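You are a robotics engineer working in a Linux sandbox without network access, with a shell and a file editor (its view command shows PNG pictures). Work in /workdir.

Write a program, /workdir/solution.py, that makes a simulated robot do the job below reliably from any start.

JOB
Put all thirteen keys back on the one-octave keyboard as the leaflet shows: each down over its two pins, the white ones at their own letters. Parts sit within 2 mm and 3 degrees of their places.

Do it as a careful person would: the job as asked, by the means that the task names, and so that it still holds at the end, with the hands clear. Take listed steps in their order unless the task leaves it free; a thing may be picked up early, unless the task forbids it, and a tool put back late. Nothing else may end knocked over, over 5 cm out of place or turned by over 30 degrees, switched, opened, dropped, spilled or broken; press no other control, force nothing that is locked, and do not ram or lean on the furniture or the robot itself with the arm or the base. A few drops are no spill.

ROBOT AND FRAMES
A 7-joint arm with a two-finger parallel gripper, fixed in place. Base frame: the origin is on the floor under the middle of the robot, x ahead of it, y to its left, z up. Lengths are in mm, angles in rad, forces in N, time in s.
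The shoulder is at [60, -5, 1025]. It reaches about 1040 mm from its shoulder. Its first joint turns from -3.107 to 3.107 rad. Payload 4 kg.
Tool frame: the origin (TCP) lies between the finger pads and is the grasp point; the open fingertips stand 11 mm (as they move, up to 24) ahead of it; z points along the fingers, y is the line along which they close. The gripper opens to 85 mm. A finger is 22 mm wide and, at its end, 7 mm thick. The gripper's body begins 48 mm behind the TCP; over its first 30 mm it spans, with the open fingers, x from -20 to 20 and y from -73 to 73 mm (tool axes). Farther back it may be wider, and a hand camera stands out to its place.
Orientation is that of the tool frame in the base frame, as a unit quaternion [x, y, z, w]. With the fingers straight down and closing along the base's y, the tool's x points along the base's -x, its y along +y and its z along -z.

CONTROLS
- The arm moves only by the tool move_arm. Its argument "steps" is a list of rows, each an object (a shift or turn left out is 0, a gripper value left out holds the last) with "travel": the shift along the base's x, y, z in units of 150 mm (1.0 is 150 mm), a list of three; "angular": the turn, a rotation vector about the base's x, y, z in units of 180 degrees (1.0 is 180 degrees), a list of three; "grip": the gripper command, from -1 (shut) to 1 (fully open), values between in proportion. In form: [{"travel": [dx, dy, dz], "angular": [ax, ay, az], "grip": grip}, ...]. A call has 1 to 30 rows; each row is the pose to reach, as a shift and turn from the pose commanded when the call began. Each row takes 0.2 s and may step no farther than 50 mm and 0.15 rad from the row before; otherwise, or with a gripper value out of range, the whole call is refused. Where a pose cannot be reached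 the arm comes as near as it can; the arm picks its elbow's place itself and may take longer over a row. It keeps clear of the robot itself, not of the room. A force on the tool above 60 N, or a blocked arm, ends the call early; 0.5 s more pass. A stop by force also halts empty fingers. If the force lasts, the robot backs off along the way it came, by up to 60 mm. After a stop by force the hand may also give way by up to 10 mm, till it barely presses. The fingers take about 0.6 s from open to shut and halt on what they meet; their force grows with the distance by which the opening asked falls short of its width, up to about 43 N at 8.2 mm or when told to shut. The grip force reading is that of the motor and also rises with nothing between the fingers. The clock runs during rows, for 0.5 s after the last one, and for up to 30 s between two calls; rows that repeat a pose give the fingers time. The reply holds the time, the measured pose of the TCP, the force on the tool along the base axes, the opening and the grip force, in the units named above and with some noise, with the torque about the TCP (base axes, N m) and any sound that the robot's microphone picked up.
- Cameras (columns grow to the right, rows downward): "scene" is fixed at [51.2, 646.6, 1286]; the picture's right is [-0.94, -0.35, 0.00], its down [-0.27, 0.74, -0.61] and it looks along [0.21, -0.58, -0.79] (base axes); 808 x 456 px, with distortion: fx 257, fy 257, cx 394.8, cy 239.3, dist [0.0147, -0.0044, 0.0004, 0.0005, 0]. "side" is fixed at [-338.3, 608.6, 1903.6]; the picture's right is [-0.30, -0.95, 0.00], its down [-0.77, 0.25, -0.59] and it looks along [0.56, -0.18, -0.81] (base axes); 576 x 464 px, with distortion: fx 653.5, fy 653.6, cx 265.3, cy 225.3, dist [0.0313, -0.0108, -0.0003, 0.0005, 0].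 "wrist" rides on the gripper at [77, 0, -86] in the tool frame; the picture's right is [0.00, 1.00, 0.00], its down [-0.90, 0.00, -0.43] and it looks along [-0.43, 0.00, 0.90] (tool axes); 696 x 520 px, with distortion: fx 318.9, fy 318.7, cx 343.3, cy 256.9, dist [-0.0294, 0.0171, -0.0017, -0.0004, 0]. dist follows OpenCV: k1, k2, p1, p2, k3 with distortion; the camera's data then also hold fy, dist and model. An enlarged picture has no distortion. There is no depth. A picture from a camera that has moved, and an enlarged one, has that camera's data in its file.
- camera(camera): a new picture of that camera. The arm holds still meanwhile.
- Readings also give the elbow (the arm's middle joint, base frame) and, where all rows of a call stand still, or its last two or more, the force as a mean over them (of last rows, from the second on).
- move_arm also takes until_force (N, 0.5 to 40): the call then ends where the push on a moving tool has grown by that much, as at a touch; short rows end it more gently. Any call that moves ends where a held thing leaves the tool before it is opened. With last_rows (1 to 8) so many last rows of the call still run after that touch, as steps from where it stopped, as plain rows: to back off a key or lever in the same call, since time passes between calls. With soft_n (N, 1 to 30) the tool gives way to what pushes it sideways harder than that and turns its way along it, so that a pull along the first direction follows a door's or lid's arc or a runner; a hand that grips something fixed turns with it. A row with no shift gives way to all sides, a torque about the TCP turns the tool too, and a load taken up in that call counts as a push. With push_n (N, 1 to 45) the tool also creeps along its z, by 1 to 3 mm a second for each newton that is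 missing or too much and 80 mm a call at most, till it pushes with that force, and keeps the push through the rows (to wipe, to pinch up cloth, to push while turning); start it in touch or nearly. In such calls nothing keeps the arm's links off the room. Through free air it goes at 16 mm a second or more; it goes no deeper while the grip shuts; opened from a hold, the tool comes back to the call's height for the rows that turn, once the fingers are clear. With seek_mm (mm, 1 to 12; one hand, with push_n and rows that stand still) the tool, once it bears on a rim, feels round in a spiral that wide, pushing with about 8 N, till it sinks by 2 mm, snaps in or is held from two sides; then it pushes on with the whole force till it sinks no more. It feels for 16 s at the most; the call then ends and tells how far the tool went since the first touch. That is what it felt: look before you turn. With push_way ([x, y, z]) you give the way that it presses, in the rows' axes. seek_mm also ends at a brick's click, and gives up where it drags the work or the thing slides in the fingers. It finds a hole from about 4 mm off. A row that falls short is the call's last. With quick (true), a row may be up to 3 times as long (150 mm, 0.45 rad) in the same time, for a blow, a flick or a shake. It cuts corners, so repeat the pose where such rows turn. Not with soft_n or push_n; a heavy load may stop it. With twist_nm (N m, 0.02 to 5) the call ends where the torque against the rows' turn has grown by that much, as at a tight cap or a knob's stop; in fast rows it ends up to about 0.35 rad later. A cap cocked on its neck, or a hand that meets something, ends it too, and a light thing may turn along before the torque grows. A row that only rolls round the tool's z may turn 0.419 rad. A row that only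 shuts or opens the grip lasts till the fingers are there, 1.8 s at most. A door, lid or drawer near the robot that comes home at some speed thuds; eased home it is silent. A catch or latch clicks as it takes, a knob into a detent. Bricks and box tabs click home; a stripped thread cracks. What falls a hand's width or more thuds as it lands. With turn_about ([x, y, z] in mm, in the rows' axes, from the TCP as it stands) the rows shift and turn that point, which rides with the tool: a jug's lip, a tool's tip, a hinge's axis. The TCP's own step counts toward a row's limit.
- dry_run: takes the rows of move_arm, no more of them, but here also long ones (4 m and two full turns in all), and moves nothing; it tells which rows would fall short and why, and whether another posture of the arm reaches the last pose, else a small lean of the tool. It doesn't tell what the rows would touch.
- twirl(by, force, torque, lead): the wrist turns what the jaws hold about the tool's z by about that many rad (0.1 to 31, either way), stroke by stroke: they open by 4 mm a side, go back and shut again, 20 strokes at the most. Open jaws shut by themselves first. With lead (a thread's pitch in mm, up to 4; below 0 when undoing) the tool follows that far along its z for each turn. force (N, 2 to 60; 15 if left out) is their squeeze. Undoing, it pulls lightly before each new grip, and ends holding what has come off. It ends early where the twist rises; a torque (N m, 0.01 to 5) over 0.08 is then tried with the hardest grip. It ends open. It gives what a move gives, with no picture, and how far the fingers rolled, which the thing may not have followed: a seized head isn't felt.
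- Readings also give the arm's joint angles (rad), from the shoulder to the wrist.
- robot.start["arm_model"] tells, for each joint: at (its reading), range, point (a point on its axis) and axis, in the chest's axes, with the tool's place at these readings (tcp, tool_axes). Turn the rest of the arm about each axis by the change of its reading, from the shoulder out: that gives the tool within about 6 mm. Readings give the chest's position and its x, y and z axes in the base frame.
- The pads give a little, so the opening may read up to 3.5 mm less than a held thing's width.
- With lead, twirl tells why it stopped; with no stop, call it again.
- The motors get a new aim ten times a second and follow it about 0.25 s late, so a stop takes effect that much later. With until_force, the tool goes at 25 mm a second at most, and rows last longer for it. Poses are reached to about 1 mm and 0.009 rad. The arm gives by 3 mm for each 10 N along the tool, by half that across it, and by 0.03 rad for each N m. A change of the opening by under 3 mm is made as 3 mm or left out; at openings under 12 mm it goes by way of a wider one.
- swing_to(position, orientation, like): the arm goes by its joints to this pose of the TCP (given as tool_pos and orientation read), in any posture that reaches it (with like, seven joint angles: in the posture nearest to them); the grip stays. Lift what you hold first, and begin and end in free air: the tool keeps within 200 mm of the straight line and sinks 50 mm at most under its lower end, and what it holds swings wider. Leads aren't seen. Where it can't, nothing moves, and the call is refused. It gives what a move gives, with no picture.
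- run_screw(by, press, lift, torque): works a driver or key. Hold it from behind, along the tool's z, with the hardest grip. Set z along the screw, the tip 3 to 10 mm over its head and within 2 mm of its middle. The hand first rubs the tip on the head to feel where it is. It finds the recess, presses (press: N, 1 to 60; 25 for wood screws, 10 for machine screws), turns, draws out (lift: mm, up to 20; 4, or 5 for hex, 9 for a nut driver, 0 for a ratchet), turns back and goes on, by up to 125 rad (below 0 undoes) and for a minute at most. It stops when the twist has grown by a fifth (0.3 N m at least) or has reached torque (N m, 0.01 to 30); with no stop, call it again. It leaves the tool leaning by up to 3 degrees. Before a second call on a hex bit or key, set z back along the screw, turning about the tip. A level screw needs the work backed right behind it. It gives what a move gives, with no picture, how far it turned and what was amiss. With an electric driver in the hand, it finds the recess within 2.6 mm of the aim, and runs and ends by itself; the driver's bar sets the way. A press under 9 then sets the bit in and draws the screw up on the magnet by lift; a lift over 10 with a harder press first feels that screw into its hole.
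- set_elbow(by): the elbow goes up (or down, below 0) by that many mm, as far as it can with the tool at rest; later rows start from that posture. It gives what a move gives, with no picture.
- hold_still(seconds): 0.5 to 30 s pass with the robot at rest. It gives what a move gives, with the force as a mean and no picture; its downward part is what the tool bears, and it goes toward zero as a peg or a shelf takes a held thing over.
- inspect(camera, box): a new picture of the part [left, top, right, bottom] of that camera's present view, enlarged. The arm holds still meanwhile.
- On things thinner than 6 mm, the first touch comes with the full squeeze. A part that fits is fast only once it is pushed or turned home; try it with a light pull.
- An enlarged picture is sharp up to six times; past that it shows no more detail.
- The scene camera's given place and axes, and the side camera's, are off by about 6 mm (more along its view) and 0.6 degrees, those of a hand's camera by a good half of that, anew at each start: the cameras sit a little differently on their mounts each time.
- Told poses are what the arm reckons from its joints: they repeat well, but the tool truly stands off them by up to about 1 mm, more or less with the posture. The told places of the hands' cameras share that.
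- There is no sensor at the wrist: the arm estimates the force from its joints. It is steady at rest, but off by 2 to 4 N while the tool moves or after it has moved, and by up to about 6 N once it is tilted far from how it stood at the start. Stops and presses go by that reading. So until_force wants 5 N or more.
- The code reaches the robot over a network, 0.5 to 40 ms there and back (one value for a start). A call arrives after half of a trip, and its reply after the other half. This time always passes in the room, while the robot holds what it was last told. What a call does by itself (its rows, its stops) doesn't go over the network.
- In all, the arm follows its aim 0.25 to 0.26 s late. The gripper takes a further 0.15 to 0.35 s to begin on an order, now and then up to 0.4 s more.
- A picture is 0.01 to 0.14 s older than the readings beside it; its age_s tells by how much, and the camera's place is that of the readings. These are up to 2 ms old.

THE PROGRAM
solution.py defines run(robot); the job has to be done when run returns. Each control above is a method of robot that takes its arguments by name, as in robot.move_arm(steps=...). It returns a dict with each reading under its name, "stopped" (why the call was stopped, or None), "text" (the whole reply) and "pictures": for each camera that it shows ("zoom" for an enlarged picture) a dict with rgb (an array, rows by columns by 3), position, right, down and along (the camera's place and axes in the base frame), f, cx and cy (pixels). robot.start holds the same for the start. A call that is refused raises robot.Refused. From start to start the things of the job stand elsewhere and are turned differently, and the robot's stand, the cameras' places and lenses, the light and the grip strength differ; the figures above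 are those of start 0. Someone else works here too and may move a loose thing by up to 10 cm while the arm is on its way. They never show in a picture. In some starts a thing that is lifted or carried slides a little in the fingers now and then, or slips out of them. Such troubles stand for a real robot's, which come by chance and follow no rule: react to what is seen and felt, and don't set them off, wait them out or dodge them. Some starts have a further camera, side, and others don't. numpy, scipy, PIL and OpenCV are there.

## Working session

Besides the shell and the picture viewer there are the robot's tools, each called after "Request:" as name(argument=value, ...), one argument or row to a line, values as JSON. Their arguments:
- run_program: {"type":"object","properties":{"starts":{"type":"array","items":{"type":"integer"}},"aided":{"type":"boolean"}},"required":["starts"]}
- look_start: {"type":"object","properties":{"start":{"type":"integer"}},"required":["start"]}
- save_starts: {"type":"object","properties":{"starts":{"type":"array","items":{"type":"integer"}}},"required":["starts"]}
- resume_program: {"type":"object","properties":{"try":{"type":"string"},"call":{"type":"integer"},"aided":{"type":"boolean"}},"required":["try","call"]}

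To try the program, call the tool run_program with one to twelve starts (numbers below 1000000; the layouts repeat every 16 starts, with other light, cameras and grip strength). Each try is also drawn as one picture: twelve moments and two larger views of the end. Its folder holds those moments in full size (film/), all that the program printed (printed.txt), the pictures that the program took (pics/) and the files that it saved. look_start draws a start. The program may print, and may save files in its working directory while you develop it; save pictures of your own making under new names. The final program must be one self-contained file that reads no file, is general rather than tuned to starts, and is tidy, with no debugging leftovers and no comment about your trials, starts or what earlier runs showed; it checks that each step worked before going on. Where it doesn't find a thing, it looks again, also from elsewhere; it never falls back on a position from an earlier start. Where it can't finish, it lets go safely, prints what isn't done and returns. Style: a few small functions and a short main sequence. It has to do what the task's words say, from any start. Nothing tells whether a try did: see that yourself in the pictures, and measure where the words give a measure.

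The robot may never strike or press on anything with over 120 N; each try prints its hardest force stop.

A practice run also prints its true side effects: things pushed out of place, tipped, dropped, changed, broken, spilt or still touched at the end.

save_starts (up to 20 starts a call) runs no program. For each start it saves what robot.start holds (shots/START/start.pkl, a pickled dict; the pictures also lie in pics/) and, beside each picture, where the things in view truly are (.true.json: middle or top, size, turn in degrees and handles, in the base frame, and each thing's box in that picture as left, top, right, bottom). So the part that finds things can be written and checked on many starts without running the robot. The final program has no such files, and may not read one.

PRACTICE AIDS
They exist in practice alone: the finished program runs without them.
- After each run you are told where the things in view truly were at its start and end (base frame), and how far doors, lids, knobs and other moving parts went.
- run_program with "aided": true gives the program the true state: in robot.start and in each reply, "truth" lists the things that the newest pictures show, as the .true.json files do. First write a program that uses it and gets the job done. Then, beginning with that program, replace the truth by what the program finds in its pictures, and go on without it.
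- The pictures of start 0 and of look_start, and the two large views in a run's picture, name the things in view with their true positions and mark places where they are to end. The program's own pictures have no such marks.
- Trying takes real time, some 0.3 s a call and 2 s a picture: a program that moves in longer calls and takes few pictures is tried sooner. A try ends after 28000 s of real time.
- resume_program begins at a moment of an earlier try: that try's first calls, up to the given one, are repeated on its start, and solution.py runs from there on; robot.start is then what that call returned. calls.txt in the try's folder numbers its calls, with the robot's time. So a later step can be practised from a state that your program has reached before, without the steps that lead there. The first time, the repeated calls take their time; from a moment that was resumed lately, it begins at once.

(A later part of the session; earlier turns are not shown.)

View /workdir/pics/side0.png

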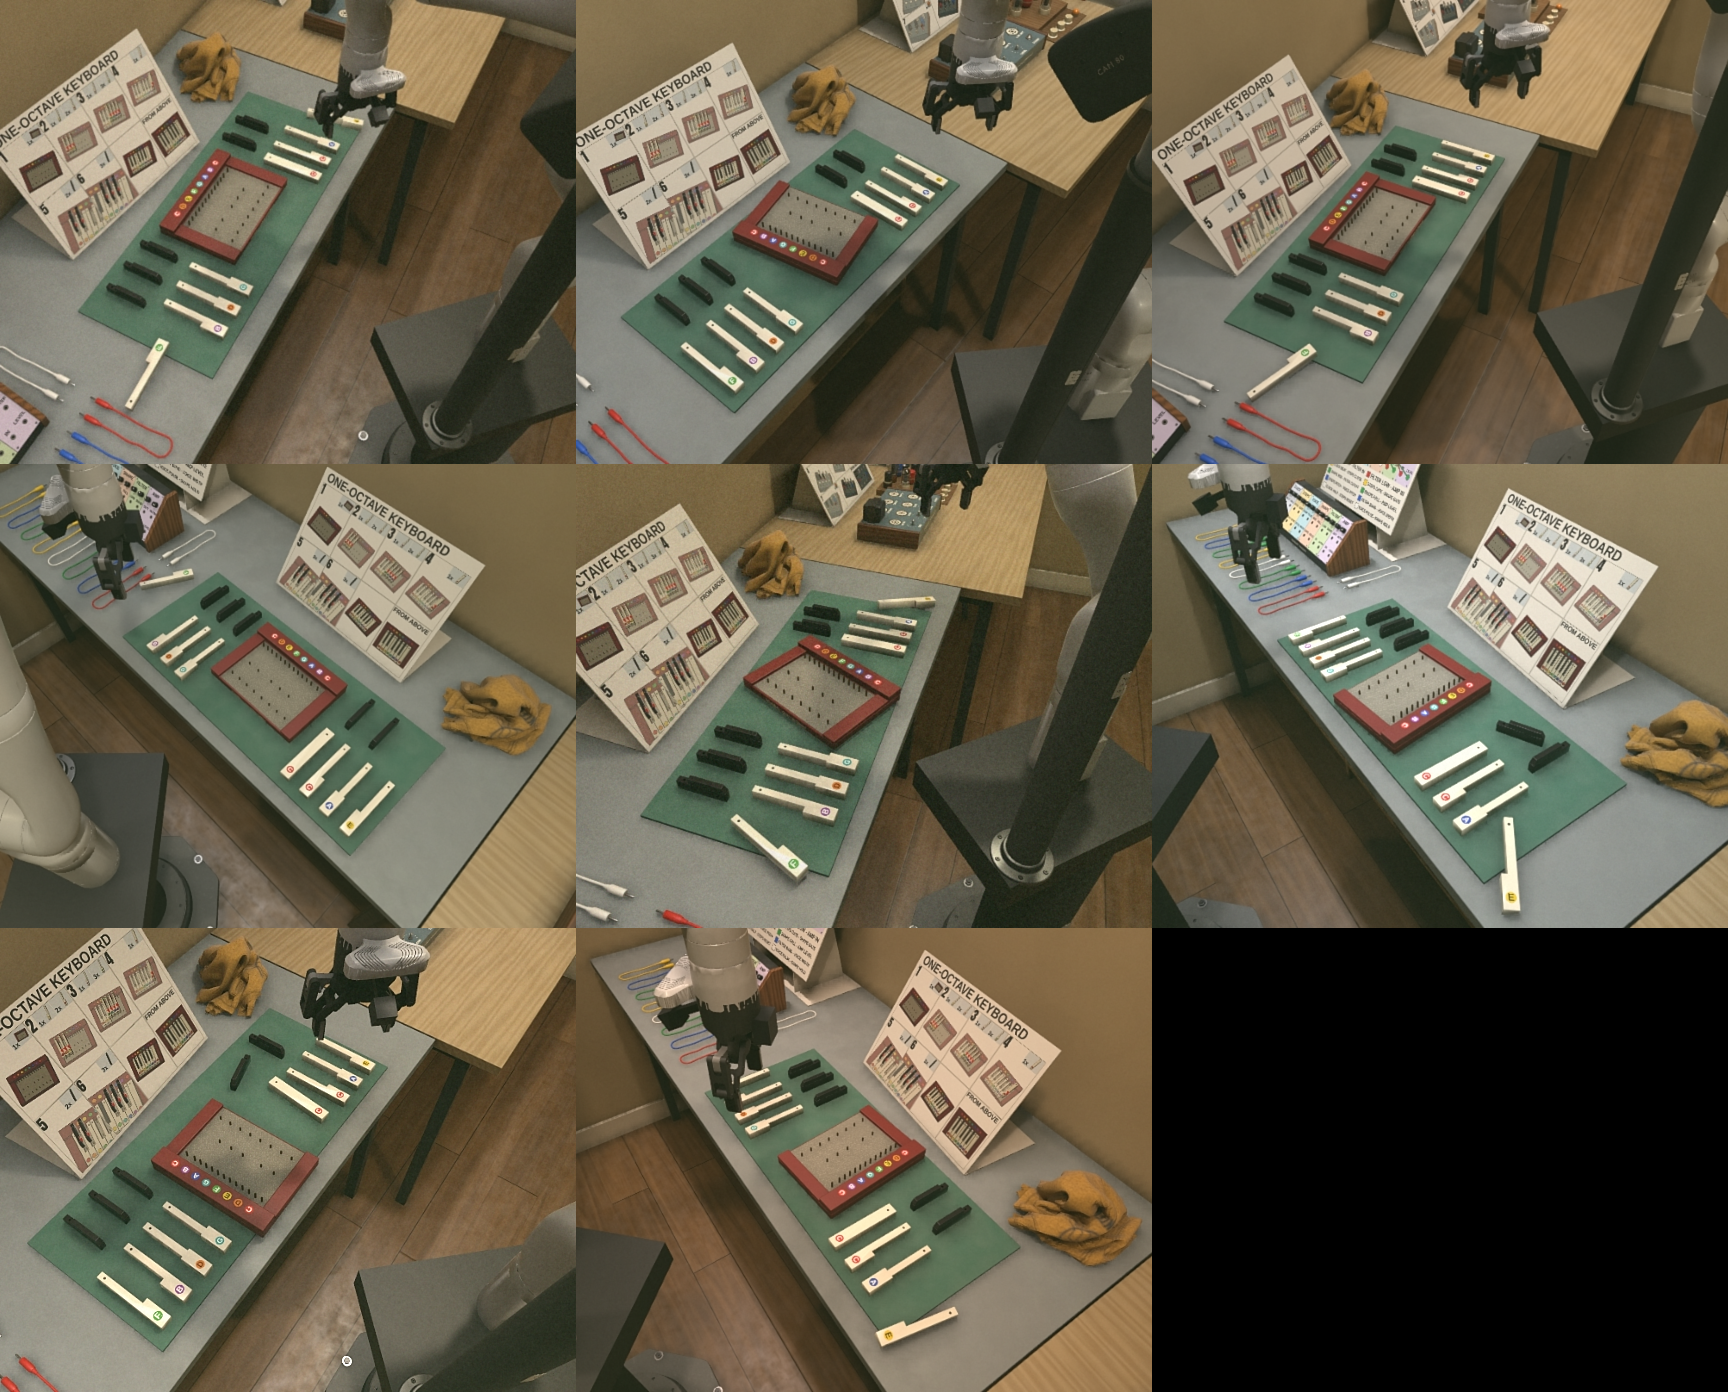

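View /workdir/pics/side1.png

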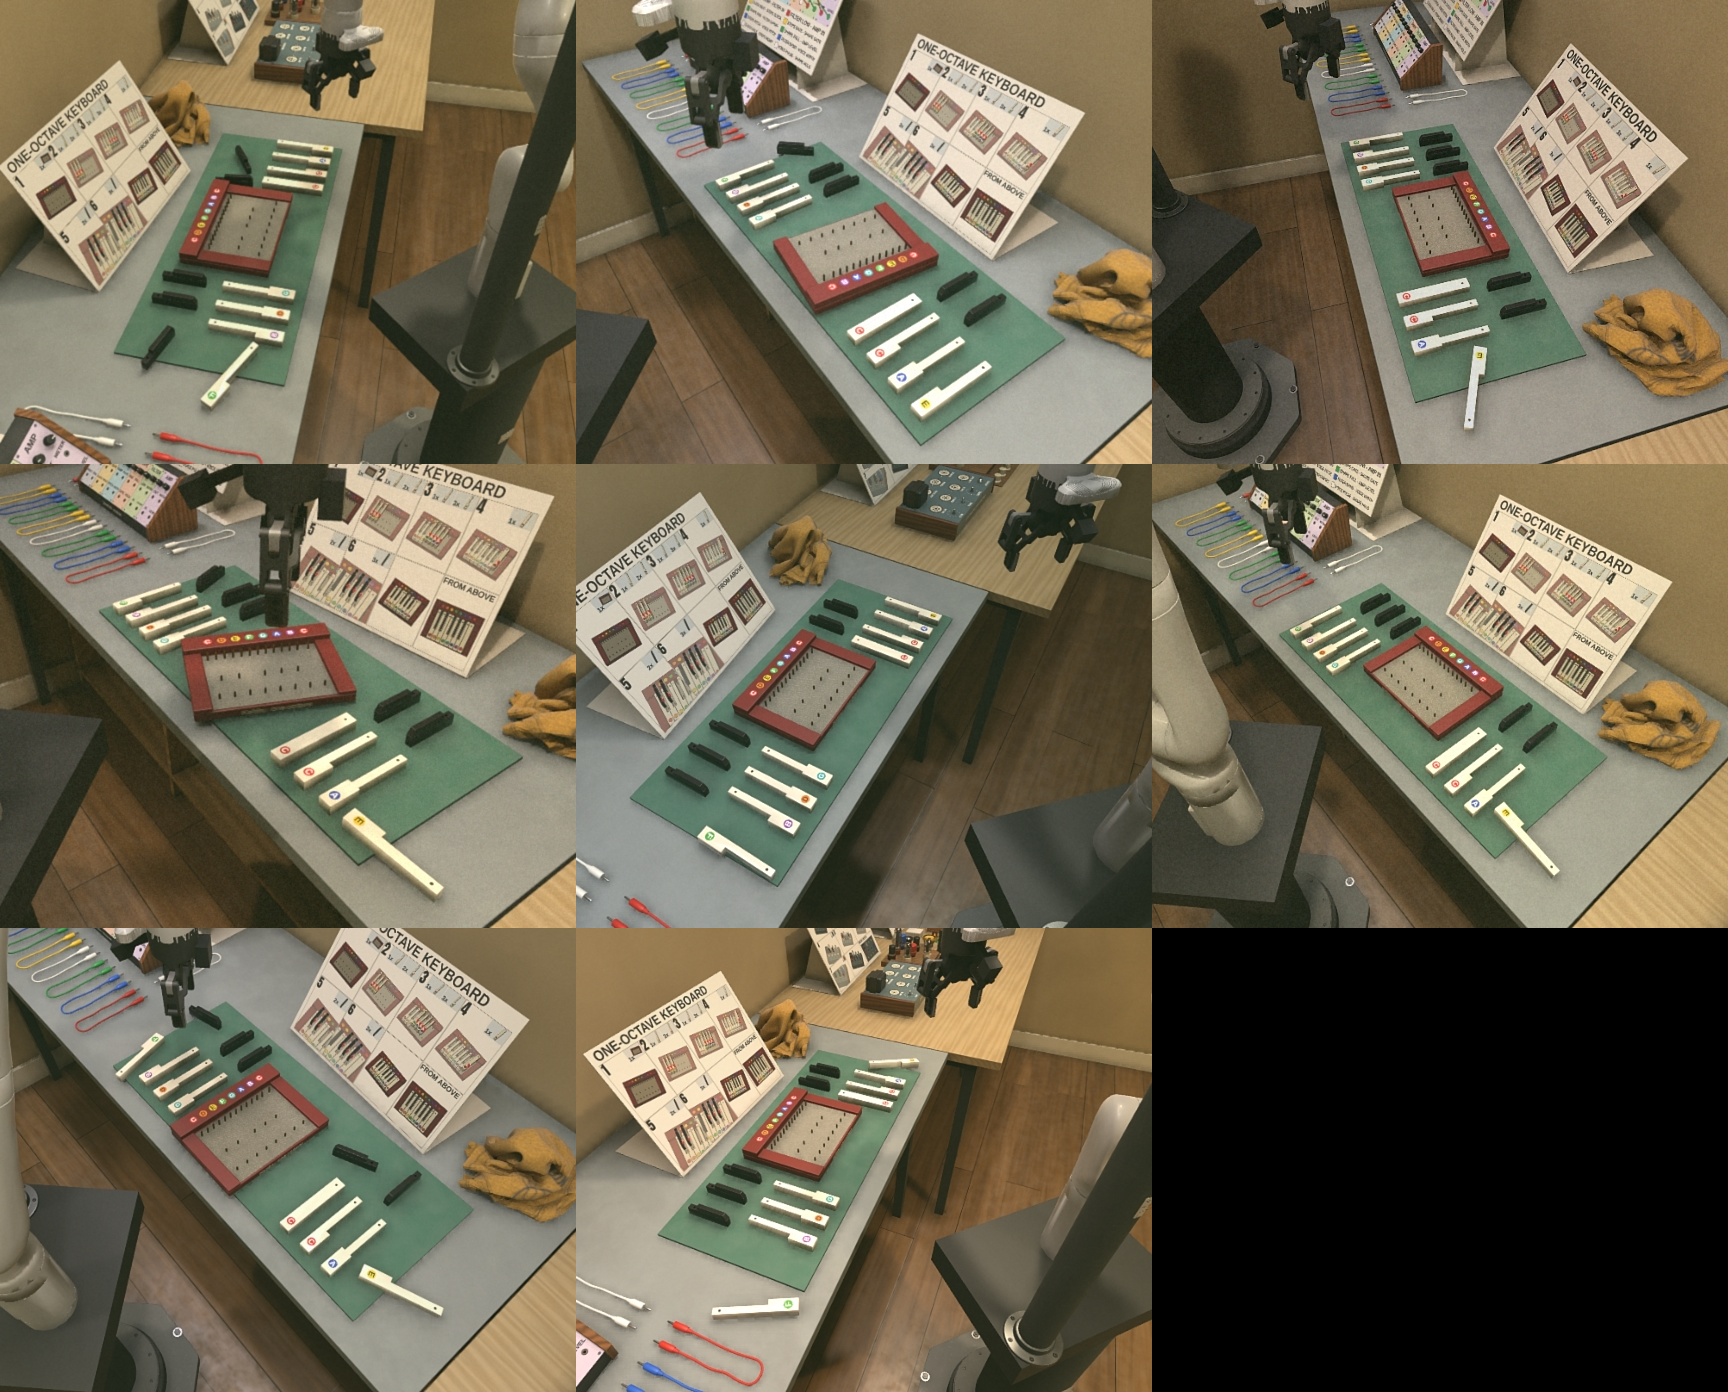

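```bash
cd /workdir && mkdir -p dev && cat > dev/base.py <<'E'
import numpy as np, cv2, pickle
from scipy.spatial.transform import Rotation as Rot

def down(yaw):
    """tool pointing down; camera side (tool x) points along yaw"""
    c,s=np.cos(yaw),np.sin(yaw)
    return np.array([[c,s,0],[s,-c,0],[0,0,-1.]])

class Arm:
    def __init__(s,robot):
        s.r=robot; s.last=robot.start
        s.p=np.array(robot.start['tool_pos'],float); s.R=Rot.from_quat(robot.start['orientation']).as_matrix()
    def go(s,p,R=None,grip=None,step=45,hold=0,**kw):
        R=s.R if R is None else R
        p=np.array(p,float)
        d=p-s.p; w=Rot.from_matrix(R@s.R.T).as_rotvec()
        n=max(1,int(np.ceil(max(np.linalg.norm(d)/step,np.linalg.norm(w)/0.14))))
        rows=[dict(travel=list(d*k/n/150),angular=list(w*k/n/np.pi)) for k in list(range(1,n+1))+[n]*hold]
        if grip is not None:
            for r in rows: r['grip']=grip/42.5-1
        s.last=s.r.move_arm(steps=rows,**kw)
        s.p=p; s.R=R
        return s.last
E
cat dev/base.py > solution.py; cat >> solution.py <<'E'

def run(robot):
    a=Arm(robot)
    r=robot.inspect(camera='side',box=[270,0,500,215]); print(r['text']); print({k:(v if k!='rgb' else v.shape) for k,v in r['pictures']['zoom'].items()})
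    c=np.array([404,386,764.]); yaw=np.radians(-46)
    v=np.array([-np.sin(yaw),np.cos(yaw),0]); u=np.array([np.cos(yaw),np.sin(yaw),0])
    ya=np.arctan2(-v[1],-v[0])
    R=down(ya)
    Rl=R@Rot.from_rotvec([0,-0.45,0]).as_matrix()
    r=a.go(c+[0,0,300]+v*40,Rl); print(r['text'],r.keys(),r['pictures'].keys())
    r=robot.camera(camera='wrist'); print(r['text'])
    for b in ([150,50,550,350],[150,50,350,200],[350,50,550,200],[150,200,350,350],[350,200,550,350]):
        robot.inspect(camera='wrist',box=b)
    Rv=R@Rot.from_rotvec([0,0.444,0]).as_matrix()
    r=a.go(c+[0,0,150]+v*30,Rv); print(r['text'])
    r=robot.inspect(camera='wrist',box=[174,130,522,390])
    r=a.go(c+[0,0,70],R); print(r['text'])
    r=robot.inspect(camera='wrist',box=[0,0,696,520])
    r=robot.inspect(camera='wrist',box=[174,130,522,390])
    r=robot.inspect(camera='wrist',box=[290,280,406,367])
    r=a.go([520,150,830],R); print(r['text'])
    r=robot.inspect(camera='wrist',box=[116,60,580,407])
    r=a.go([200,480,830],R); print(r['text'])
    r=robot.inspect(camera='wrist',box=[116,60,580,407])
    r=a.go([300,590,830],down(ya+1.57)); print(r['text'])
    r=robot.inspect(camera='wrist',box=[174,130,522,390])
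E
```

```text
(no output)
```

Request:
run_program(
  starts=[3],
  aided=true,
)

```text
start 3: the program ran to its end; ended at 15 s after 20 calls; force stops 0; side effects: none; picture: runs/003_start3/film.png
truly, at the start (base frame, mm): keyboard chassis middle [404.0, 386.0, 764.0], turned -46.0 degrees; white key middle [499.0, 170.0, 755.0], turned -46.0 degrees; white key middle [190.0, 486.0, 755.0], turned -46.0 degrees; white key middle [572.0, 95.0, 755.0], turned -46.0 degrees; white key middle [118.0, 708.0, 749.0], turned 107.0 degrees; white key middle [227.0, 448.0, 755.0], turned -46.0 degrees; white key middle [536.0, 132.0, 755.0], turned -46.0 degrees; white key middle [154.0, 523.0, 755.0], turned -46.0 degrees; white key middle [463.0, 207.0, 755.0], turned -46.0 degrees; black key middle [249.0, 639.0, 761.0], turned -46.0 degrees; black key middle [290.0, 596.0, 761.0], turned -46.0 degrees; black key middle [332.0, 553.0, 761.0], turned -46.0 degrees; black key middle [581.0, 299.0, 761.0], turned -46.0 degrees; black key middle [626.0, 253.0, 761.0], turned -46.0 degrees; work mat middle [391.0, 373.0, 743.0], turned -46.0 degrees
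truly, at the end (base frame, mm): keyboard chassis middle [404.0, 386.0, 764.0], turned -46.0 degrees; white key middle [499.0, 170.0, 755.0], turned -46.0 degrees; white key middle [190.0, 486.0, 755.0], turned -46.0 degrees; white key middle [572.0, 95.0, 755.0], turned -46.0 degrees; white key middle [118.0, 708.0, 749.0], turned 107.0 degrees; white key middle [227.0, 448.0, 755.0], turned -46.0 degrees; white key middle [536.0, 132.0, 755.0], turned -46.0 degrees; white key middle [154.0, 523.0, 755.0], turned -46.0 degrees; white key middle [463.0, 207.0, 755.0], turned -46.0 degrees; black key middle [249.0, 639.0, 761.0], turned -46.0 degrees; black key middle [290.0, 596.0, 761.0], turned -46.0 degrees; black key middle [332.0, 553.0, 761.0], turned -46.0 degrees; black key middle [581.0, 299.0, 761.0], turned -46.0 degrees; black key middle [626.0, 253.0, 761.0], turned -46.0 degrees; work mat middle [391.0, 373.0, 743.0], turned -46.0 degrees; leaflet middle [616.0, 607.0, 873.0], turned -48.0 degrees
'moment', 'gripper_width', 'finger_force', 'joint angles', 'elbow', "joints allow a turn about the tool's z of", 'chest position', 'chest axes', 'truth', 'pictures']) dict_keys([])
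taken
clock: 5.0
tool_pos: [424.3, 407.7, 913.0]
orientation: [-0.366, 0.904, -0.083, -0.205]
ft_force: [0.1, 3.0, -0.9]
moment: [-0.45, 0.12, 0.06]
gripper_width: 85.2
finger_force: 0.1
joint angles: [0.757, 1.08, -0.264, 0.614, 0.171, 1.906, 2.995]
elbow: [333.0, 249.9, 1224.0]
joints allow a turn about the tool's z of: [6.283, -0.175]
chest position: [-0.0, -0.2, 1024.8]
chest axes: [[1.0, 0.0, 0.0], [0.0, 1.0, 0.0], [0.0, 0.0, 1.0]]
clock: 7.4
tool_pos: [404.0, 386.0, 834.0]
orientation: [-0.374, 0.928, -0.002, 0.0]
ft_force: [-0.8, 0.1, -0.7]
moment: [-0.05, -0.18, -0.12]
gripper_width: 85.2
finger_force: 0.0
joint angles: [0.532, 0.787, -0.532, 1.532, 0.461, 0.953, 2.7]
elbow: [317.9, 145.1, 1324.1]
joints allow a turn about the tool's z of: [6.283, -0.698]
chest position: [-0.0, -0.2, 1024.8]
chest axes: [[1.0, 0.0, 0.0], [0.0, 1.0, 0.0], [0.0, 0.0, 1.0]]
clock: 9.2
tool_pos: [520.3, 149.4, 830.4]
orientation: [-0.375, 0.927, 0.001, 0.0]
ft_force: [-0.1, 1.5, -0.1]
moment: [-0.17, -0.06, -0.18]
gripper_width: 85.2
finger_force: 0.0
joint angles: [-0.208, 0.864, -0.897, 1.656, 0.771, 1.014, 2.96]
elbow: [368.0, -72.9, 1302.0]
joints allow a turn about the tool's z of: [6.283, -0.349]
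chest position: [-0.0, -0.2, 1024.8]
chest axes: [[1.0, -0.0001, 0.0], [0.0001, 1.0, 0.0], [0.0, 0.0, 1.0]]
clock: 12.0
tool_pos: [199.6, 480.0, 829.6]
orientation: [-0.374, 0.928, -0.003, 0.0]
ft_force: [-0.4, 0.6, 0.2]
moment: [-0.1, -0.1, -0.1]
gripper_width: 85.2
finger_force: 0.0
joint angles: [0.819, 0.86, -0.822, 1.593, 0.716, 1.018, 2.044]
elbow: [281.1, 225.8, 1301.9]
joints allow a turn about the tool's z of: [6.283, -1.222]
chest position: [-0.0, -0.2, 1024.8]
chest axes: [[1.0, 0.0, 0.0], [0.0, 1.0, 0.0], [0.0, 0.0, 1.0]]
clock: 14.8
tool_pos: [269.4, 555.6, 830.0]
orientation: [0.798, -0.603, -0.001, 0.001]
ft_force: [-0.2, -0.9, -0.2]
moment: [0.11, -0.14, -0.16]
gripper_width: 85.2
finger_force: 0.1
joint angles: [0.719, 1.4, -1.607, 1.194, 1.421, 1.667, 3.065]
elbow: [379.0, 263.0, 1103.0]
out of reach, approached as far as the arm can: row 9 (row 9: joint 7 at its end (1 is at the shoulder); short by 9.0 mm and 0.105 rad)
joints allow a turn about the tool's z of: [6.283, 0.0]
chest position: [-0.0, -0.2, 1024.8]
chest axes: [[1.0, 0.0, 0.0], [0.0, 1.0, 0.0], [0.0, 0.0, 1.0]]
```

```bash
cd /workdir && ls -R runs/003_start3 && head -c 2500 runs/003_start3/printed.txt && cat runs/003_start3/calls.txt | cut -c1-200
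```

```text
runs/003_start3:
calls.txt
film
film.png
pics
printed.txt
solution.py

runs/003_start3/film:
00_0s.png
01_0s.png
02_5s.png
03_5s.png
04_5s.png
05_5s.png
06_12s.png
07_12s.png
08_12s.png
09_12s.png
10_15s.png
11_15s.png

runs/003_start3/pics:
000_scene.json
000_scene.png
000_side.json
000_side.png
000_wrist.json
000_wrist.png
001_zoom.json
001_zoom.png
003_wrist.json
003_wrist.png
004_zoom.json
004_zoom.png
005_zoom.json
005_zoom.png
006_zoom.json
006_zoom.png
007_zoom.json
007_zoom.png
008_zoom.json
008_zoom.png
011_zoom.json
011_zoom.png
013_zoom.json
013_zoom.png
014_zoom.json
014_zoom.png
015_zoom.json
015_zoom.png
017_zoom.json
017_zoom.png
020_zoom.json
020_zoom.png
022_zoom.json
022_zoom.png
2.16 times; it has an f, cx and cy of its own
{'position': array([ 375.1, -186.2, 1645.9]), 'right': array([1.e+00, 7.e-04, 0.e+00]), 'down': array([ 6.000e-04, -8.521e-01, -5.234e-01]), 'along': array([-3.000e-04,  5.234e-01, -8.521e-01]), 'f': 1013.3, 'cx': 31.5, 'cy': 482.8, 'age_s': 0.102, 'rgb': (461, 576, 3)}
clock: 2.8
tool_pos: [431.8, 414.5, 1063.9]
orientation: [-0.364, 0.904, 0.085, 0.208]
ft_force: [0.3, -0.1, 1.1]
moment: [-0.01, -0.13, -0.23]
gripper_width: 85.2
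finger_force: 0.0
joint angles: [0.642, 0.305, -0.293, 1.553, 0.194, 0.852, 2.909]
elbow: [163.0, 69.9, 1426.9]
joints allow a turn about the tool's z of: [6.283, -0.175]
chest position: [-0.0, -0.2, 1024.8]
chest axes: [[1.0, 0.0, 0.0], [0.0, 1.0, 0.0], [0.0, 0.0, 1.0]] dict_keys(['stopped', 'text', 'clock', 'tool_pos', 'orientation', 'ft_force', 'moment', 'gripper_width', 'finger_force', 'joint angles', 'elbow', "joints allow a turn about the tool's z of", 'chest position', 'chest axes', 'truth', 'pictures']) dict_keys([])
taken
clock: 5.0
tool_pos: [424.3, 407.7, 913.0]
orientation: [-0.366, 0.904, -0.083, -0.205]
ft_force: [0.1, 3.0, -0.9]
moment: [-0.45, 0.12, 0.06]
gripper_width: 85.2
finger_force: 0.1
joint angles: [0.757, 1.08, -0.264, 0.614, 0.171, 1.906, 2.995]
elbow: [333.0, 249.9, 1224.0]
joints allow a turn about the tool's z of: [6.283, -0.175]
chest position: [-0.0, -0.2, 1024.8]
chest axes: [[1.0, 0.0, 0.0], [0.0, 1.0, 0.0], [0.0, 0.0, 1.0]]
clock: 7.4
tool_pos: [404.0, 386.0, 834.0]
orientation: [-0.374, 0.928, -0.002, 0.0]
ft_force: [-0.8, 0.1, -0.7]
moment: [-0.05, -0.18, -0.12]
gripper_width: 85.2
finger_force: 0.0
joint angles: [0.532, 0.787, -0.532, 1.532, 0.461, 0.953, 2.7]
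elbow: [317.9, 145.1, 1324.1]
joints allow a turn about the tool's z of: [6.283, -0.698]
chest position: [-0.0, -0.2, 1024.8]
chest axes: [[1.0, 0.0, 0.0], [0.0, 1.0, 0.0], [0.0, 0.0, 1.0]]
clock: 9.2
tool_pos: [520.3, 149.4, 830.4]
orientation: [-0.375, 0.927, 0.001, 0.0]
ft_force: [-0.1, 1.5, -0.1]
moment: [-0.17, -0.06, -0.18]
gripper_width: 85.2
finger_force: 0.0
joint angles: [-0.208, 0.864, -0.897, 1.656, 0.771, 1.014, 2.96]
elbow: [368.0, -72.9, 1302.0]
joints allow a turn about the tool's z of: [6.283, -0.349]
chest position: [-0.0, -0.2, 1024.8]
chest axes: [[1.0, -0.0001, 0.0], [0.0001, 1.0, 0.0], [0.0, 0.0, 1.0]]
clock: 12.0
tool_pos: [199.6, 480.0, 829.6]
orientation: [-0.374, 0.928, -0.003, 0.0]
ft_force: [-0.4, 0.6, 0.2]
moment: [-0.1, -0.1, -0.1]
gripper_width: 85.2
finger_forc1 0.1 s inspect
2 2.8 s move_arm
3 2.8 s camera
4 2.8 s inspect
5 2.9 s inspect
6 2.9 s inspect
7 3.0 s inspect
8 3.0 s inspect
9 5.0 s move_arm
10 5.1 s inspect
11 7.4 s move_arm
12 7.4 s inspect
13 7.5 s inspect
14 7.5 s inspect
15 9.2 s move_arm
16 9.3 s inspect
17 12.0 s move_arm
18 12.0 s inspect
19 14.8 s move_arm
20 14.8 s inspect
```

View /workdir/runs/003_start3/film.png

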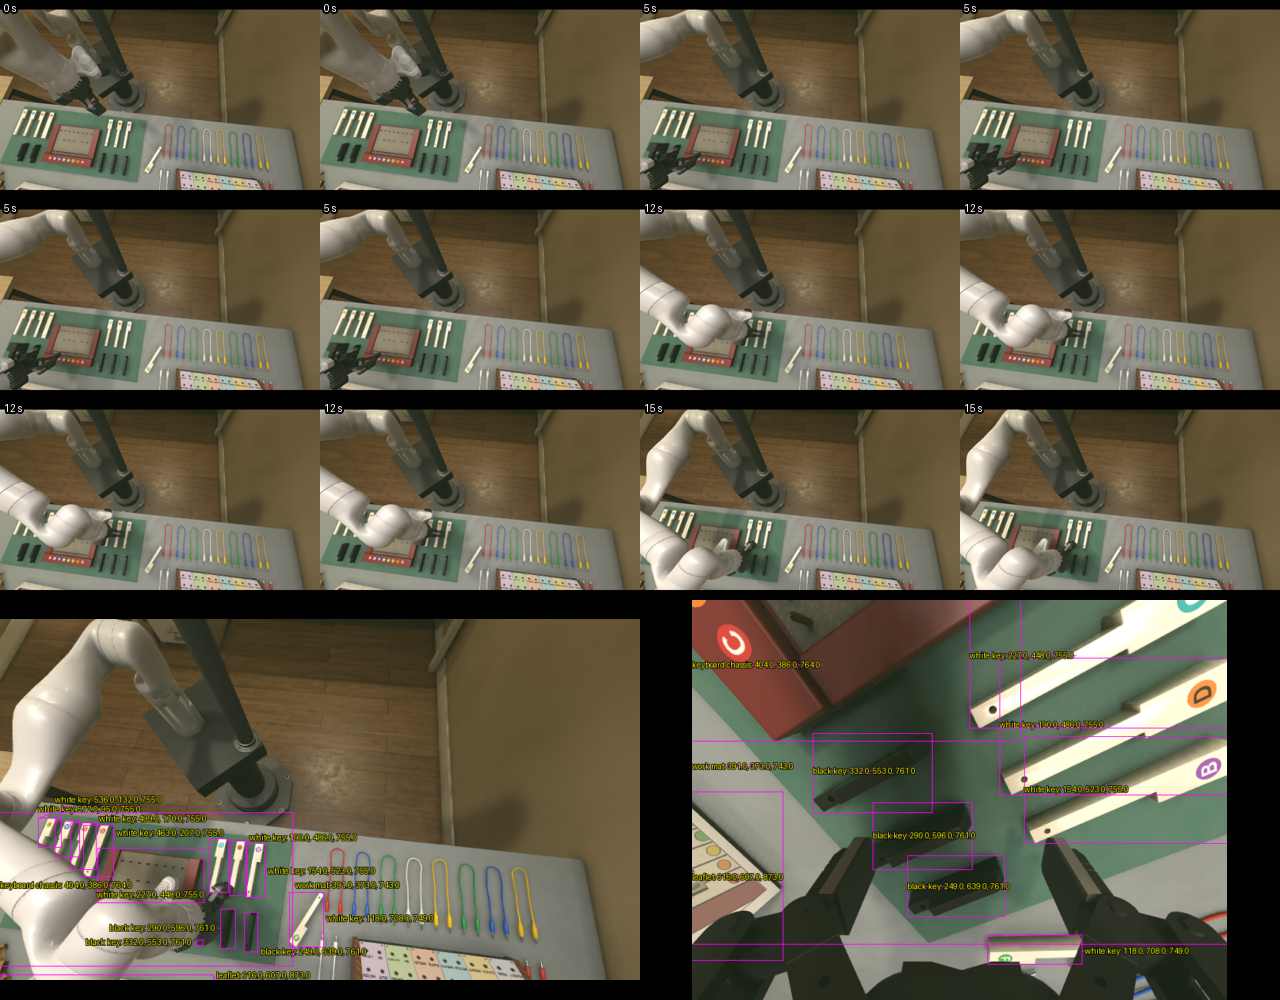

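```bash
cd /workdir && cat > dev/sheet.py <<'E'
import sys,cv2,numpy as np
def sheet(files,out,cols=2,size=(696,520)):
    ims=[cv2.imread(f) if isinstance(f,str) else f for f in files]
    o=[]
    for im in ims:
        k=min(size[0]/im.shape[1],size[1]/im.shape[0]); im=cv2.resize(im,None,fx=k,fy=k,interpolation=cv2.INTER_AREA if k<1 else cv2.INTER_CUBIC)
        c=np.zeros((size[1],size[0],3),np.uint8); c[:im.shape[0],:im.shape[1]]=im[:size[1],:size[0]]; o.append(c)
    while len(o)%cols: o.append(o[0]*0)
    cv2.imwrite(out,np.vstack([np.hstack(o[i:i+cols]) for i in range(0,len(o),cols)]))
if __name__=='__main__':
    sheet(sys.argv[2:],'/workdir/pics/s.png',int(sys.argv[1]))
E
cd runs/003_start3/pics; python3 /workdir/dev/sheet.py 2 001_zoom.png 003_wrist.png 004_zoom.png 011_zoom.png; cp /workdir/pics/s.png /workdir/pics/s1.png;  python3 /workdir/dev/sheet.py 2 013_zoom.png 014_zoom.png 015_zoom.png 017_zoom.png 020_zoom.png 022_zoom.png; for f in 0*zoom.json; do cat $f; echo; done | cut -c150-
```

```text
.3, "cx": 31.5, "cy": 482.8, "age_s": 0.102}
543.6, "cx": 335.9, "cy": 355.9, "age_s": 0.044}
1087.3, "cx": 668.9, "cy": 711.4, "age_s": 0.027}
1086.1, "cx": -19.6, "cy": 711.1, "age_s": 0.034}
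088.5, "cx": 669.6, "cy": 194.9, "age_s": 0.017}
086.7, "cx": -20.2, "cy": 194.9, "age_s": 0.033}
627.0, "cx": 338.2, "cy": 251.4, "age_s": 0.021}
.1, "cx": 343.0, "cy": 254.3, "age_s": 0.036}
.0, "cx": 338.2, "cy": 251.4, "age_s": 0.019}
79.8, "cx": 320.0, "cy": -136.4, "age_s": 0.025}
9.2, "cx": 340.5, "cy": 292.2, "age_s": 0.024}
9.2, "cx": 340.5, "cy": 292.2, "age_s": 0.02}
 627.0, "cx": 338.2, "cy": 251.4, "age_s": 0.033}
```

View /workdir/pics/s1.png

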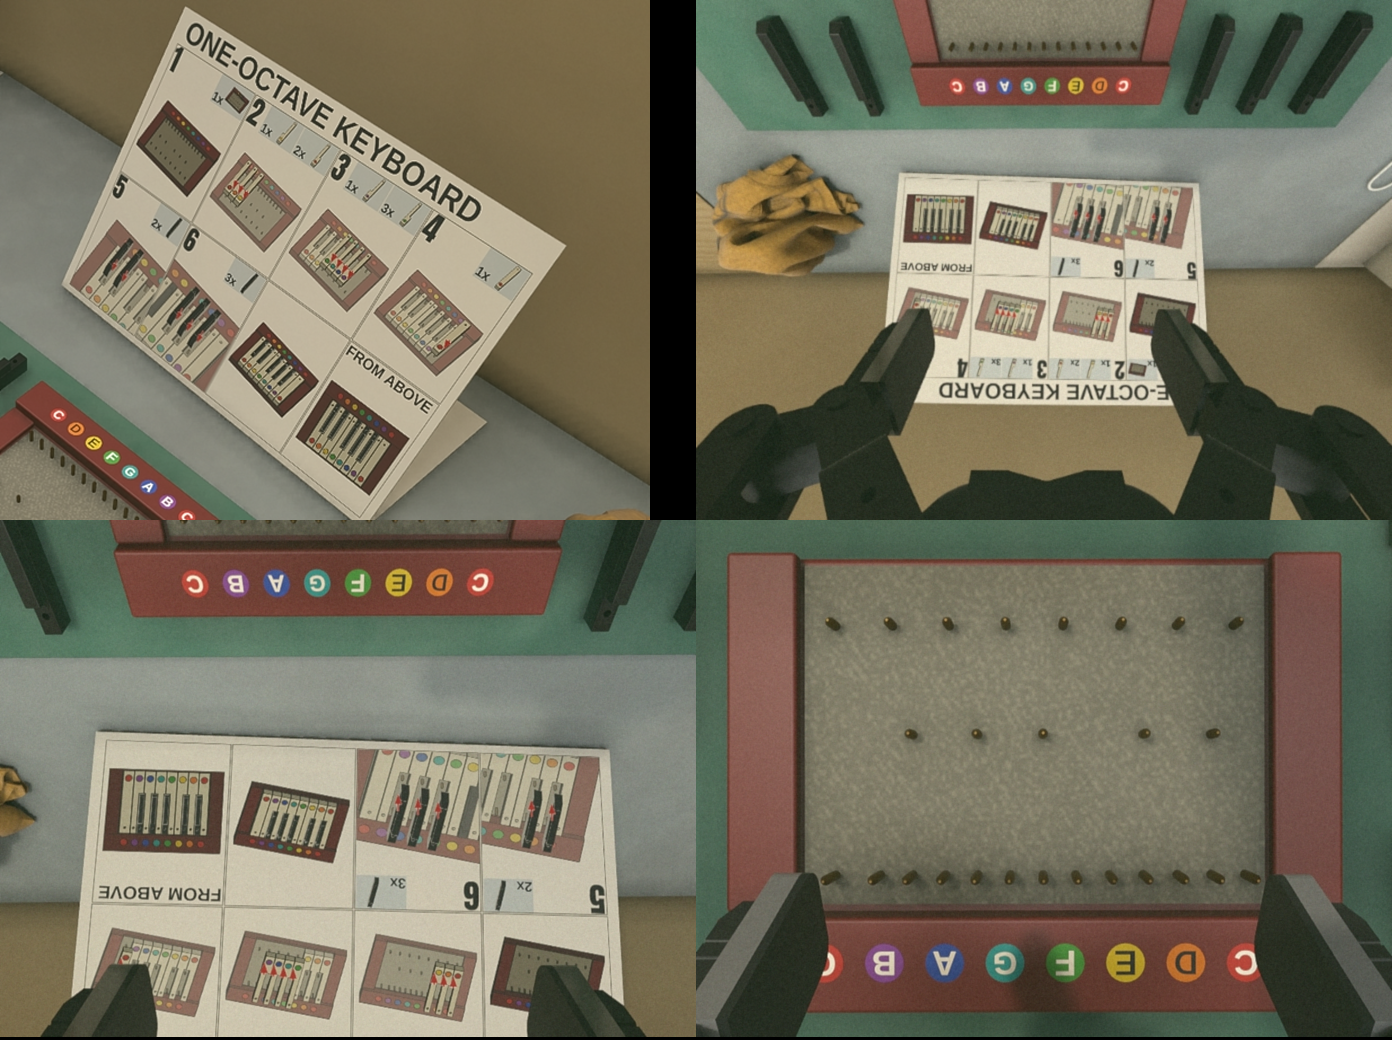

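View /workdir/pics/s.png

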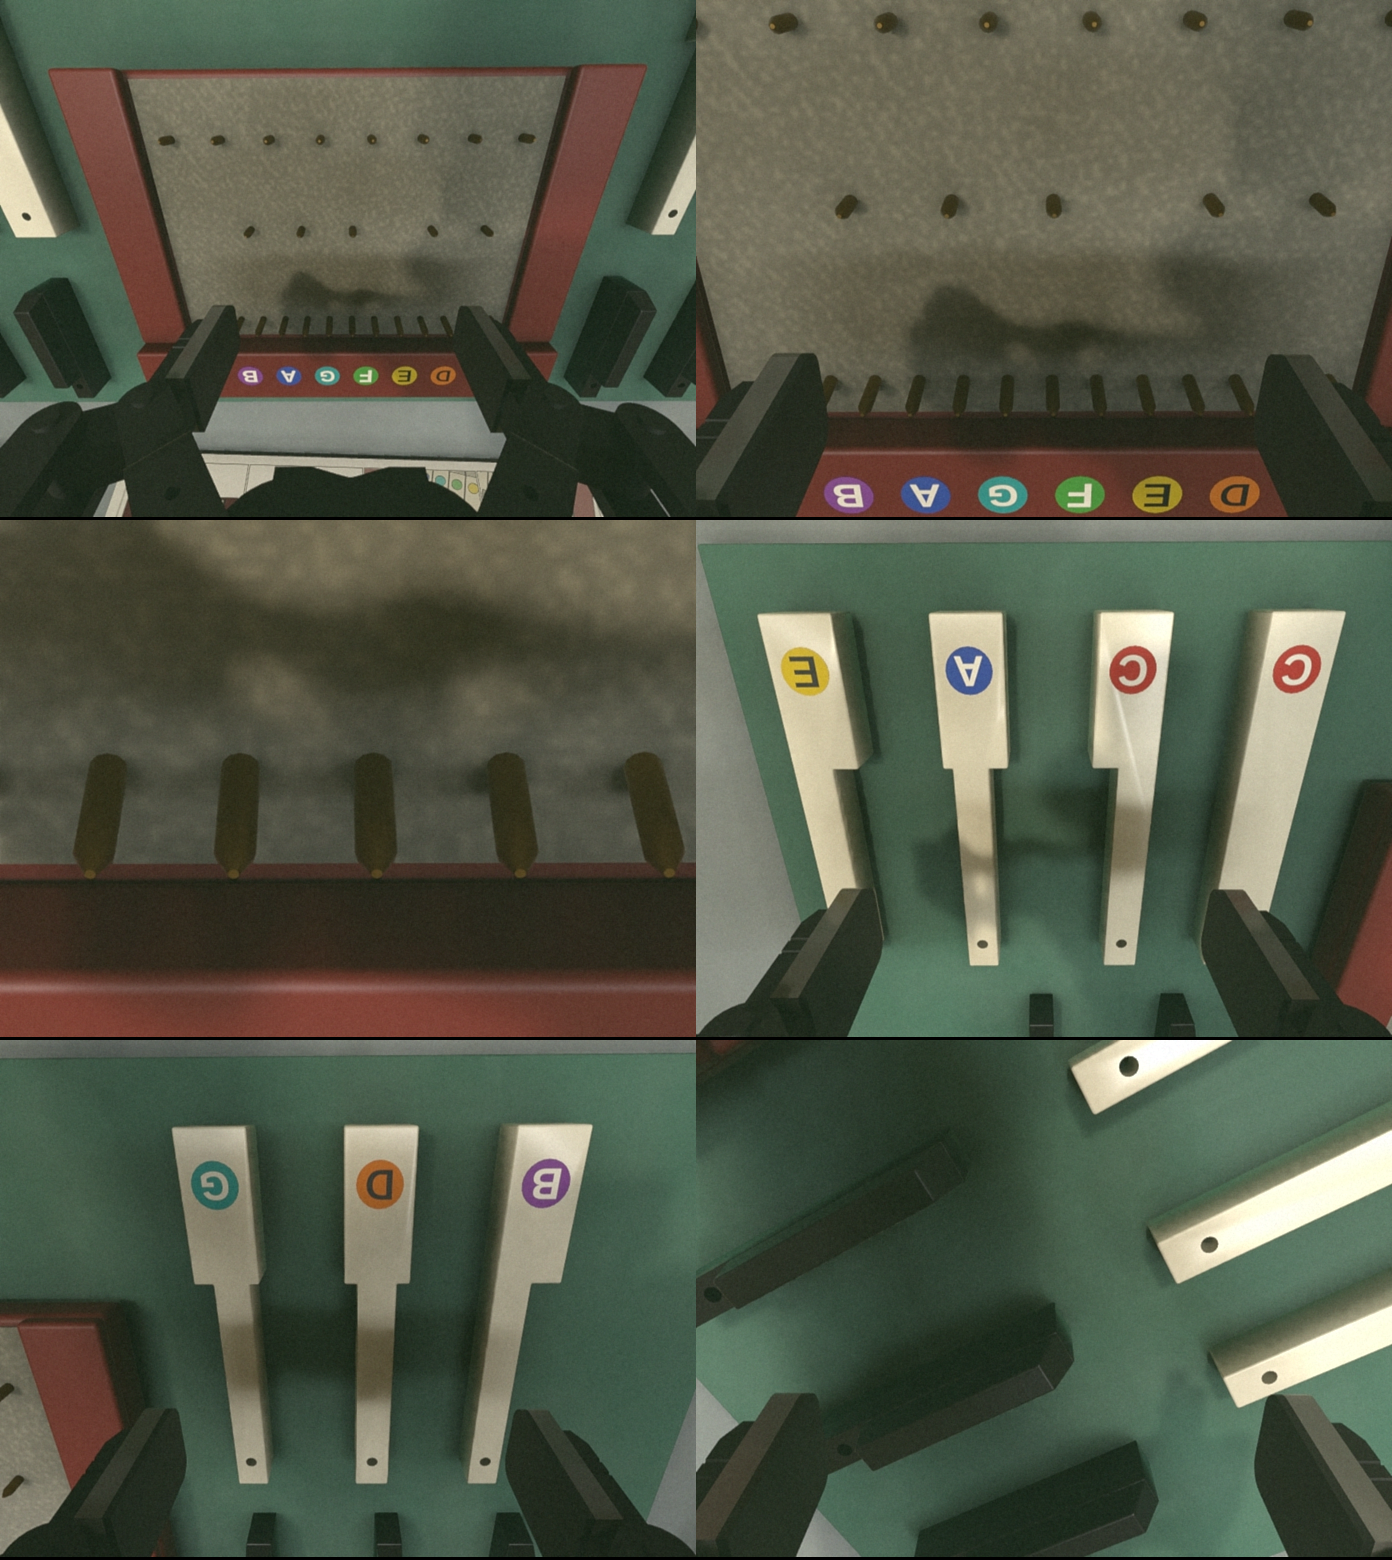

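```bash
cd /workdir && python3 -c "
import pickle,numpy as np,cv2
np.set_printoptions(precision=4,suppress=True,linewidth=200)
ims=[]
for s in range(16):
    st=pickle.load(open(f'shots/{s}/start.pkl','rb'))
    R=np.array(st['arm_model']['tool_axes']).T; p=np.array(st['tool_pos']); w=st['pictures']['wrist']
    print(s,(R.T@(w['position']-p)).round(1),R.T@w['right'],R.T@w['along'],w['f'],w['fy'],w['cx'],w['cy'],w['dist'], (np.array(st['arm_model']['tcp'])+st['chest position']-p).round(1), st['chest position'])
    ims.append(w['rgb'][...,::-1])
import sys; sys.path.insert(0,'dev')
from sheet import sheet
sheet(ims,'pics/s.png',4,(464,347))
"
```

```text
0 [ 76.4   0.2 -84.8] [-0.      1.     -0.0001] [-0.4302  0.0001  0.9028] 318.9 318.7 343.3 256.9 [-0.0294  0.0171 -0.0017 -0.0004  0.    ] [-0.2  0.3  0. ] [0.0, 0.0, 1024.9]
1 [ 77.2   0.2 -84.9] [-0.001   1.     -0.0014] [-0.4319  0.0008  0.902 ] 318.9 318.7 343.3 256.9 [-0.0294  0.0171 -0.0017 -0.0004  0.    ] [ 0.  -0.1  0.2] [0.0, 0.0, 1024.9]
2 [ 77.4  -0.  -85. ] [-0.0014  1.      0.0009] [-0.4288 -0.0014  0.9034] 318.9 318.7 343.3 256.9 [-0.0294  0.0171 -0.0017 -0.0004  0.    ] [ 0.1 -0.3  0.2] [-0.0, -0.2, 1024.9]
3 [ 77.   -1.1 -84.7] [-0.0003  1.      0.0014] [-0.4314 -0.0014  0.9022] 318.9 318.7 343.3 256.9 [-0.0294  0.0171 -0.0017 -0.0004  0.    ] [ 0.1 -0.3  0. ] [-0.0, -0.2, 1024.8]
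4 [ 77.3   0.5 -85. ] [-0.0008  1.      0.    ] [-0.4296 -0.0002  0.903 ] 318.9 318.7 343.3 256.9 [-0.0294  0.0171 -0.0017 -0.0004  0.    ] [ 0.1 -0.1  0. ] [-0.0, -0.1, 1024.8]
5 [ 77.4   0.2 -84.9] [0.0001 1.     0.0004] [-0.43   -0.0003  0.9028] 318.9 318.7 343.3 256.9 [-0.0294  0.0171 -0.0017 -0.0004  0.    ] [ 0.   0.4 -0.1] [-0.0, 0.2, 1024.8]
6 [ 76.5   0.5 -84.7] [-0.0014  1.      0.0017] [-0.4301 -0.0022  0.9028] 318.9 318.7 343.3 256.9 [-0.0294  0.0171 -0.0017 -0.0004  0.    ] [ 0.  -0.2  0. ] [-0.1, -0.1, 1024.8]
7 [ 77.   -0.6 -84.9] [-0.0004  1.     -0.0005] [-0.4305  0.0003  0.9026] 318.9 318.7 343.3 256.9 [-0.0294  0.0171 -0.0017 -0.0004  0.    ] [0.  0.  0.3] [-0.0, -0.0, 1025.0]
8 [ 76.3   0.6 -84.6] [-0.0018  1.      0.0006] [-0.4294 -0.0014  0.9031] 318.9 318.7 343.3 256.9 [-0.0294  0.0171 -0.0017 -0.0004  0.    ] [ 0.  -0.1  0. ] [0.0, -0.0, 1024.7]
9 [ 79.7   1.2 -83.1] [0.0006 1.     0.0006] [-0.4292 -0.0003  0.9032] 318.9 318.7 343.3 256.9 [-0.0294  0.0171 -0.0017 -0.0004  0.    ] [-0.1  0.   0.1] [-0.0, -0.1, 1024.9]
10 [ 77.1   0.9 -84.6] [ 0.001   1.     -0.0001] [-0.4287  0.0005  0.9034] 318.9 318.7 343.3 256.9 [-0.0294  0.0171 -0.0017 -0.0004  0.    ] [0.  0.1 0.3] [-0.0, -0.0, 1024.9]
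11 [ 75.9   0.1 -84.4] [0.0005 1.     0.0004] [-0.4301 -0.      0.9027] 318.9 318.7 343.3 256.9 [-0.0294  0.0171 -0.0017 -0.0004  0.    ] [ 0.1 -0.1 -0.1] [0.1, -0.1, 1024.7]
12 [ 77.2  -0.8 -84.3] [ 0.0015  1.     -0.0003] [-0.4298  0.0009  0.9029] 318.9 318.7 343.3 256.9 [-0.0294  0.0171 -0.0017 -0.0004  0.    ] [-0.1  0.2  0. ] [-0.0, 0.1, 1024.8]
13 [ 76.3   0.4 -84.8] [-0.0005  1.     -0.0003] [-0.4291  0.0001  0.9033] 318.9 318.7 343.3 256.9 [-0.0294  0.0171 -0.0017 -0.0004  0.    ] [-0.1 -0.1  0.1] [-0.1, -0.1, 1024.9]
14 [ 77.3   0.6 -84.6] [ 0.0001  1.     -0.0001] [-0.4303  0.0001  0.9027] 318.9 318.7 343.3 256.9 [-0.0294  0.0171 -0.0017 -0.0004  0.    ] [ 0.  -0.3  0.1] [0.1, -0.1, 1024.7]
15 [ 76.2  -0.2 -84.6] [-0.0006  1.     -0.0005] [-0.4305  0.0002  0.9026] 318.9 318.7 343.3 256.9 [-0.0294  0.0171 -0.0017 -0.0004  0.    ] [-0.2 -0.1  0.1] [-0.0, -0.1, 1024.9]
```

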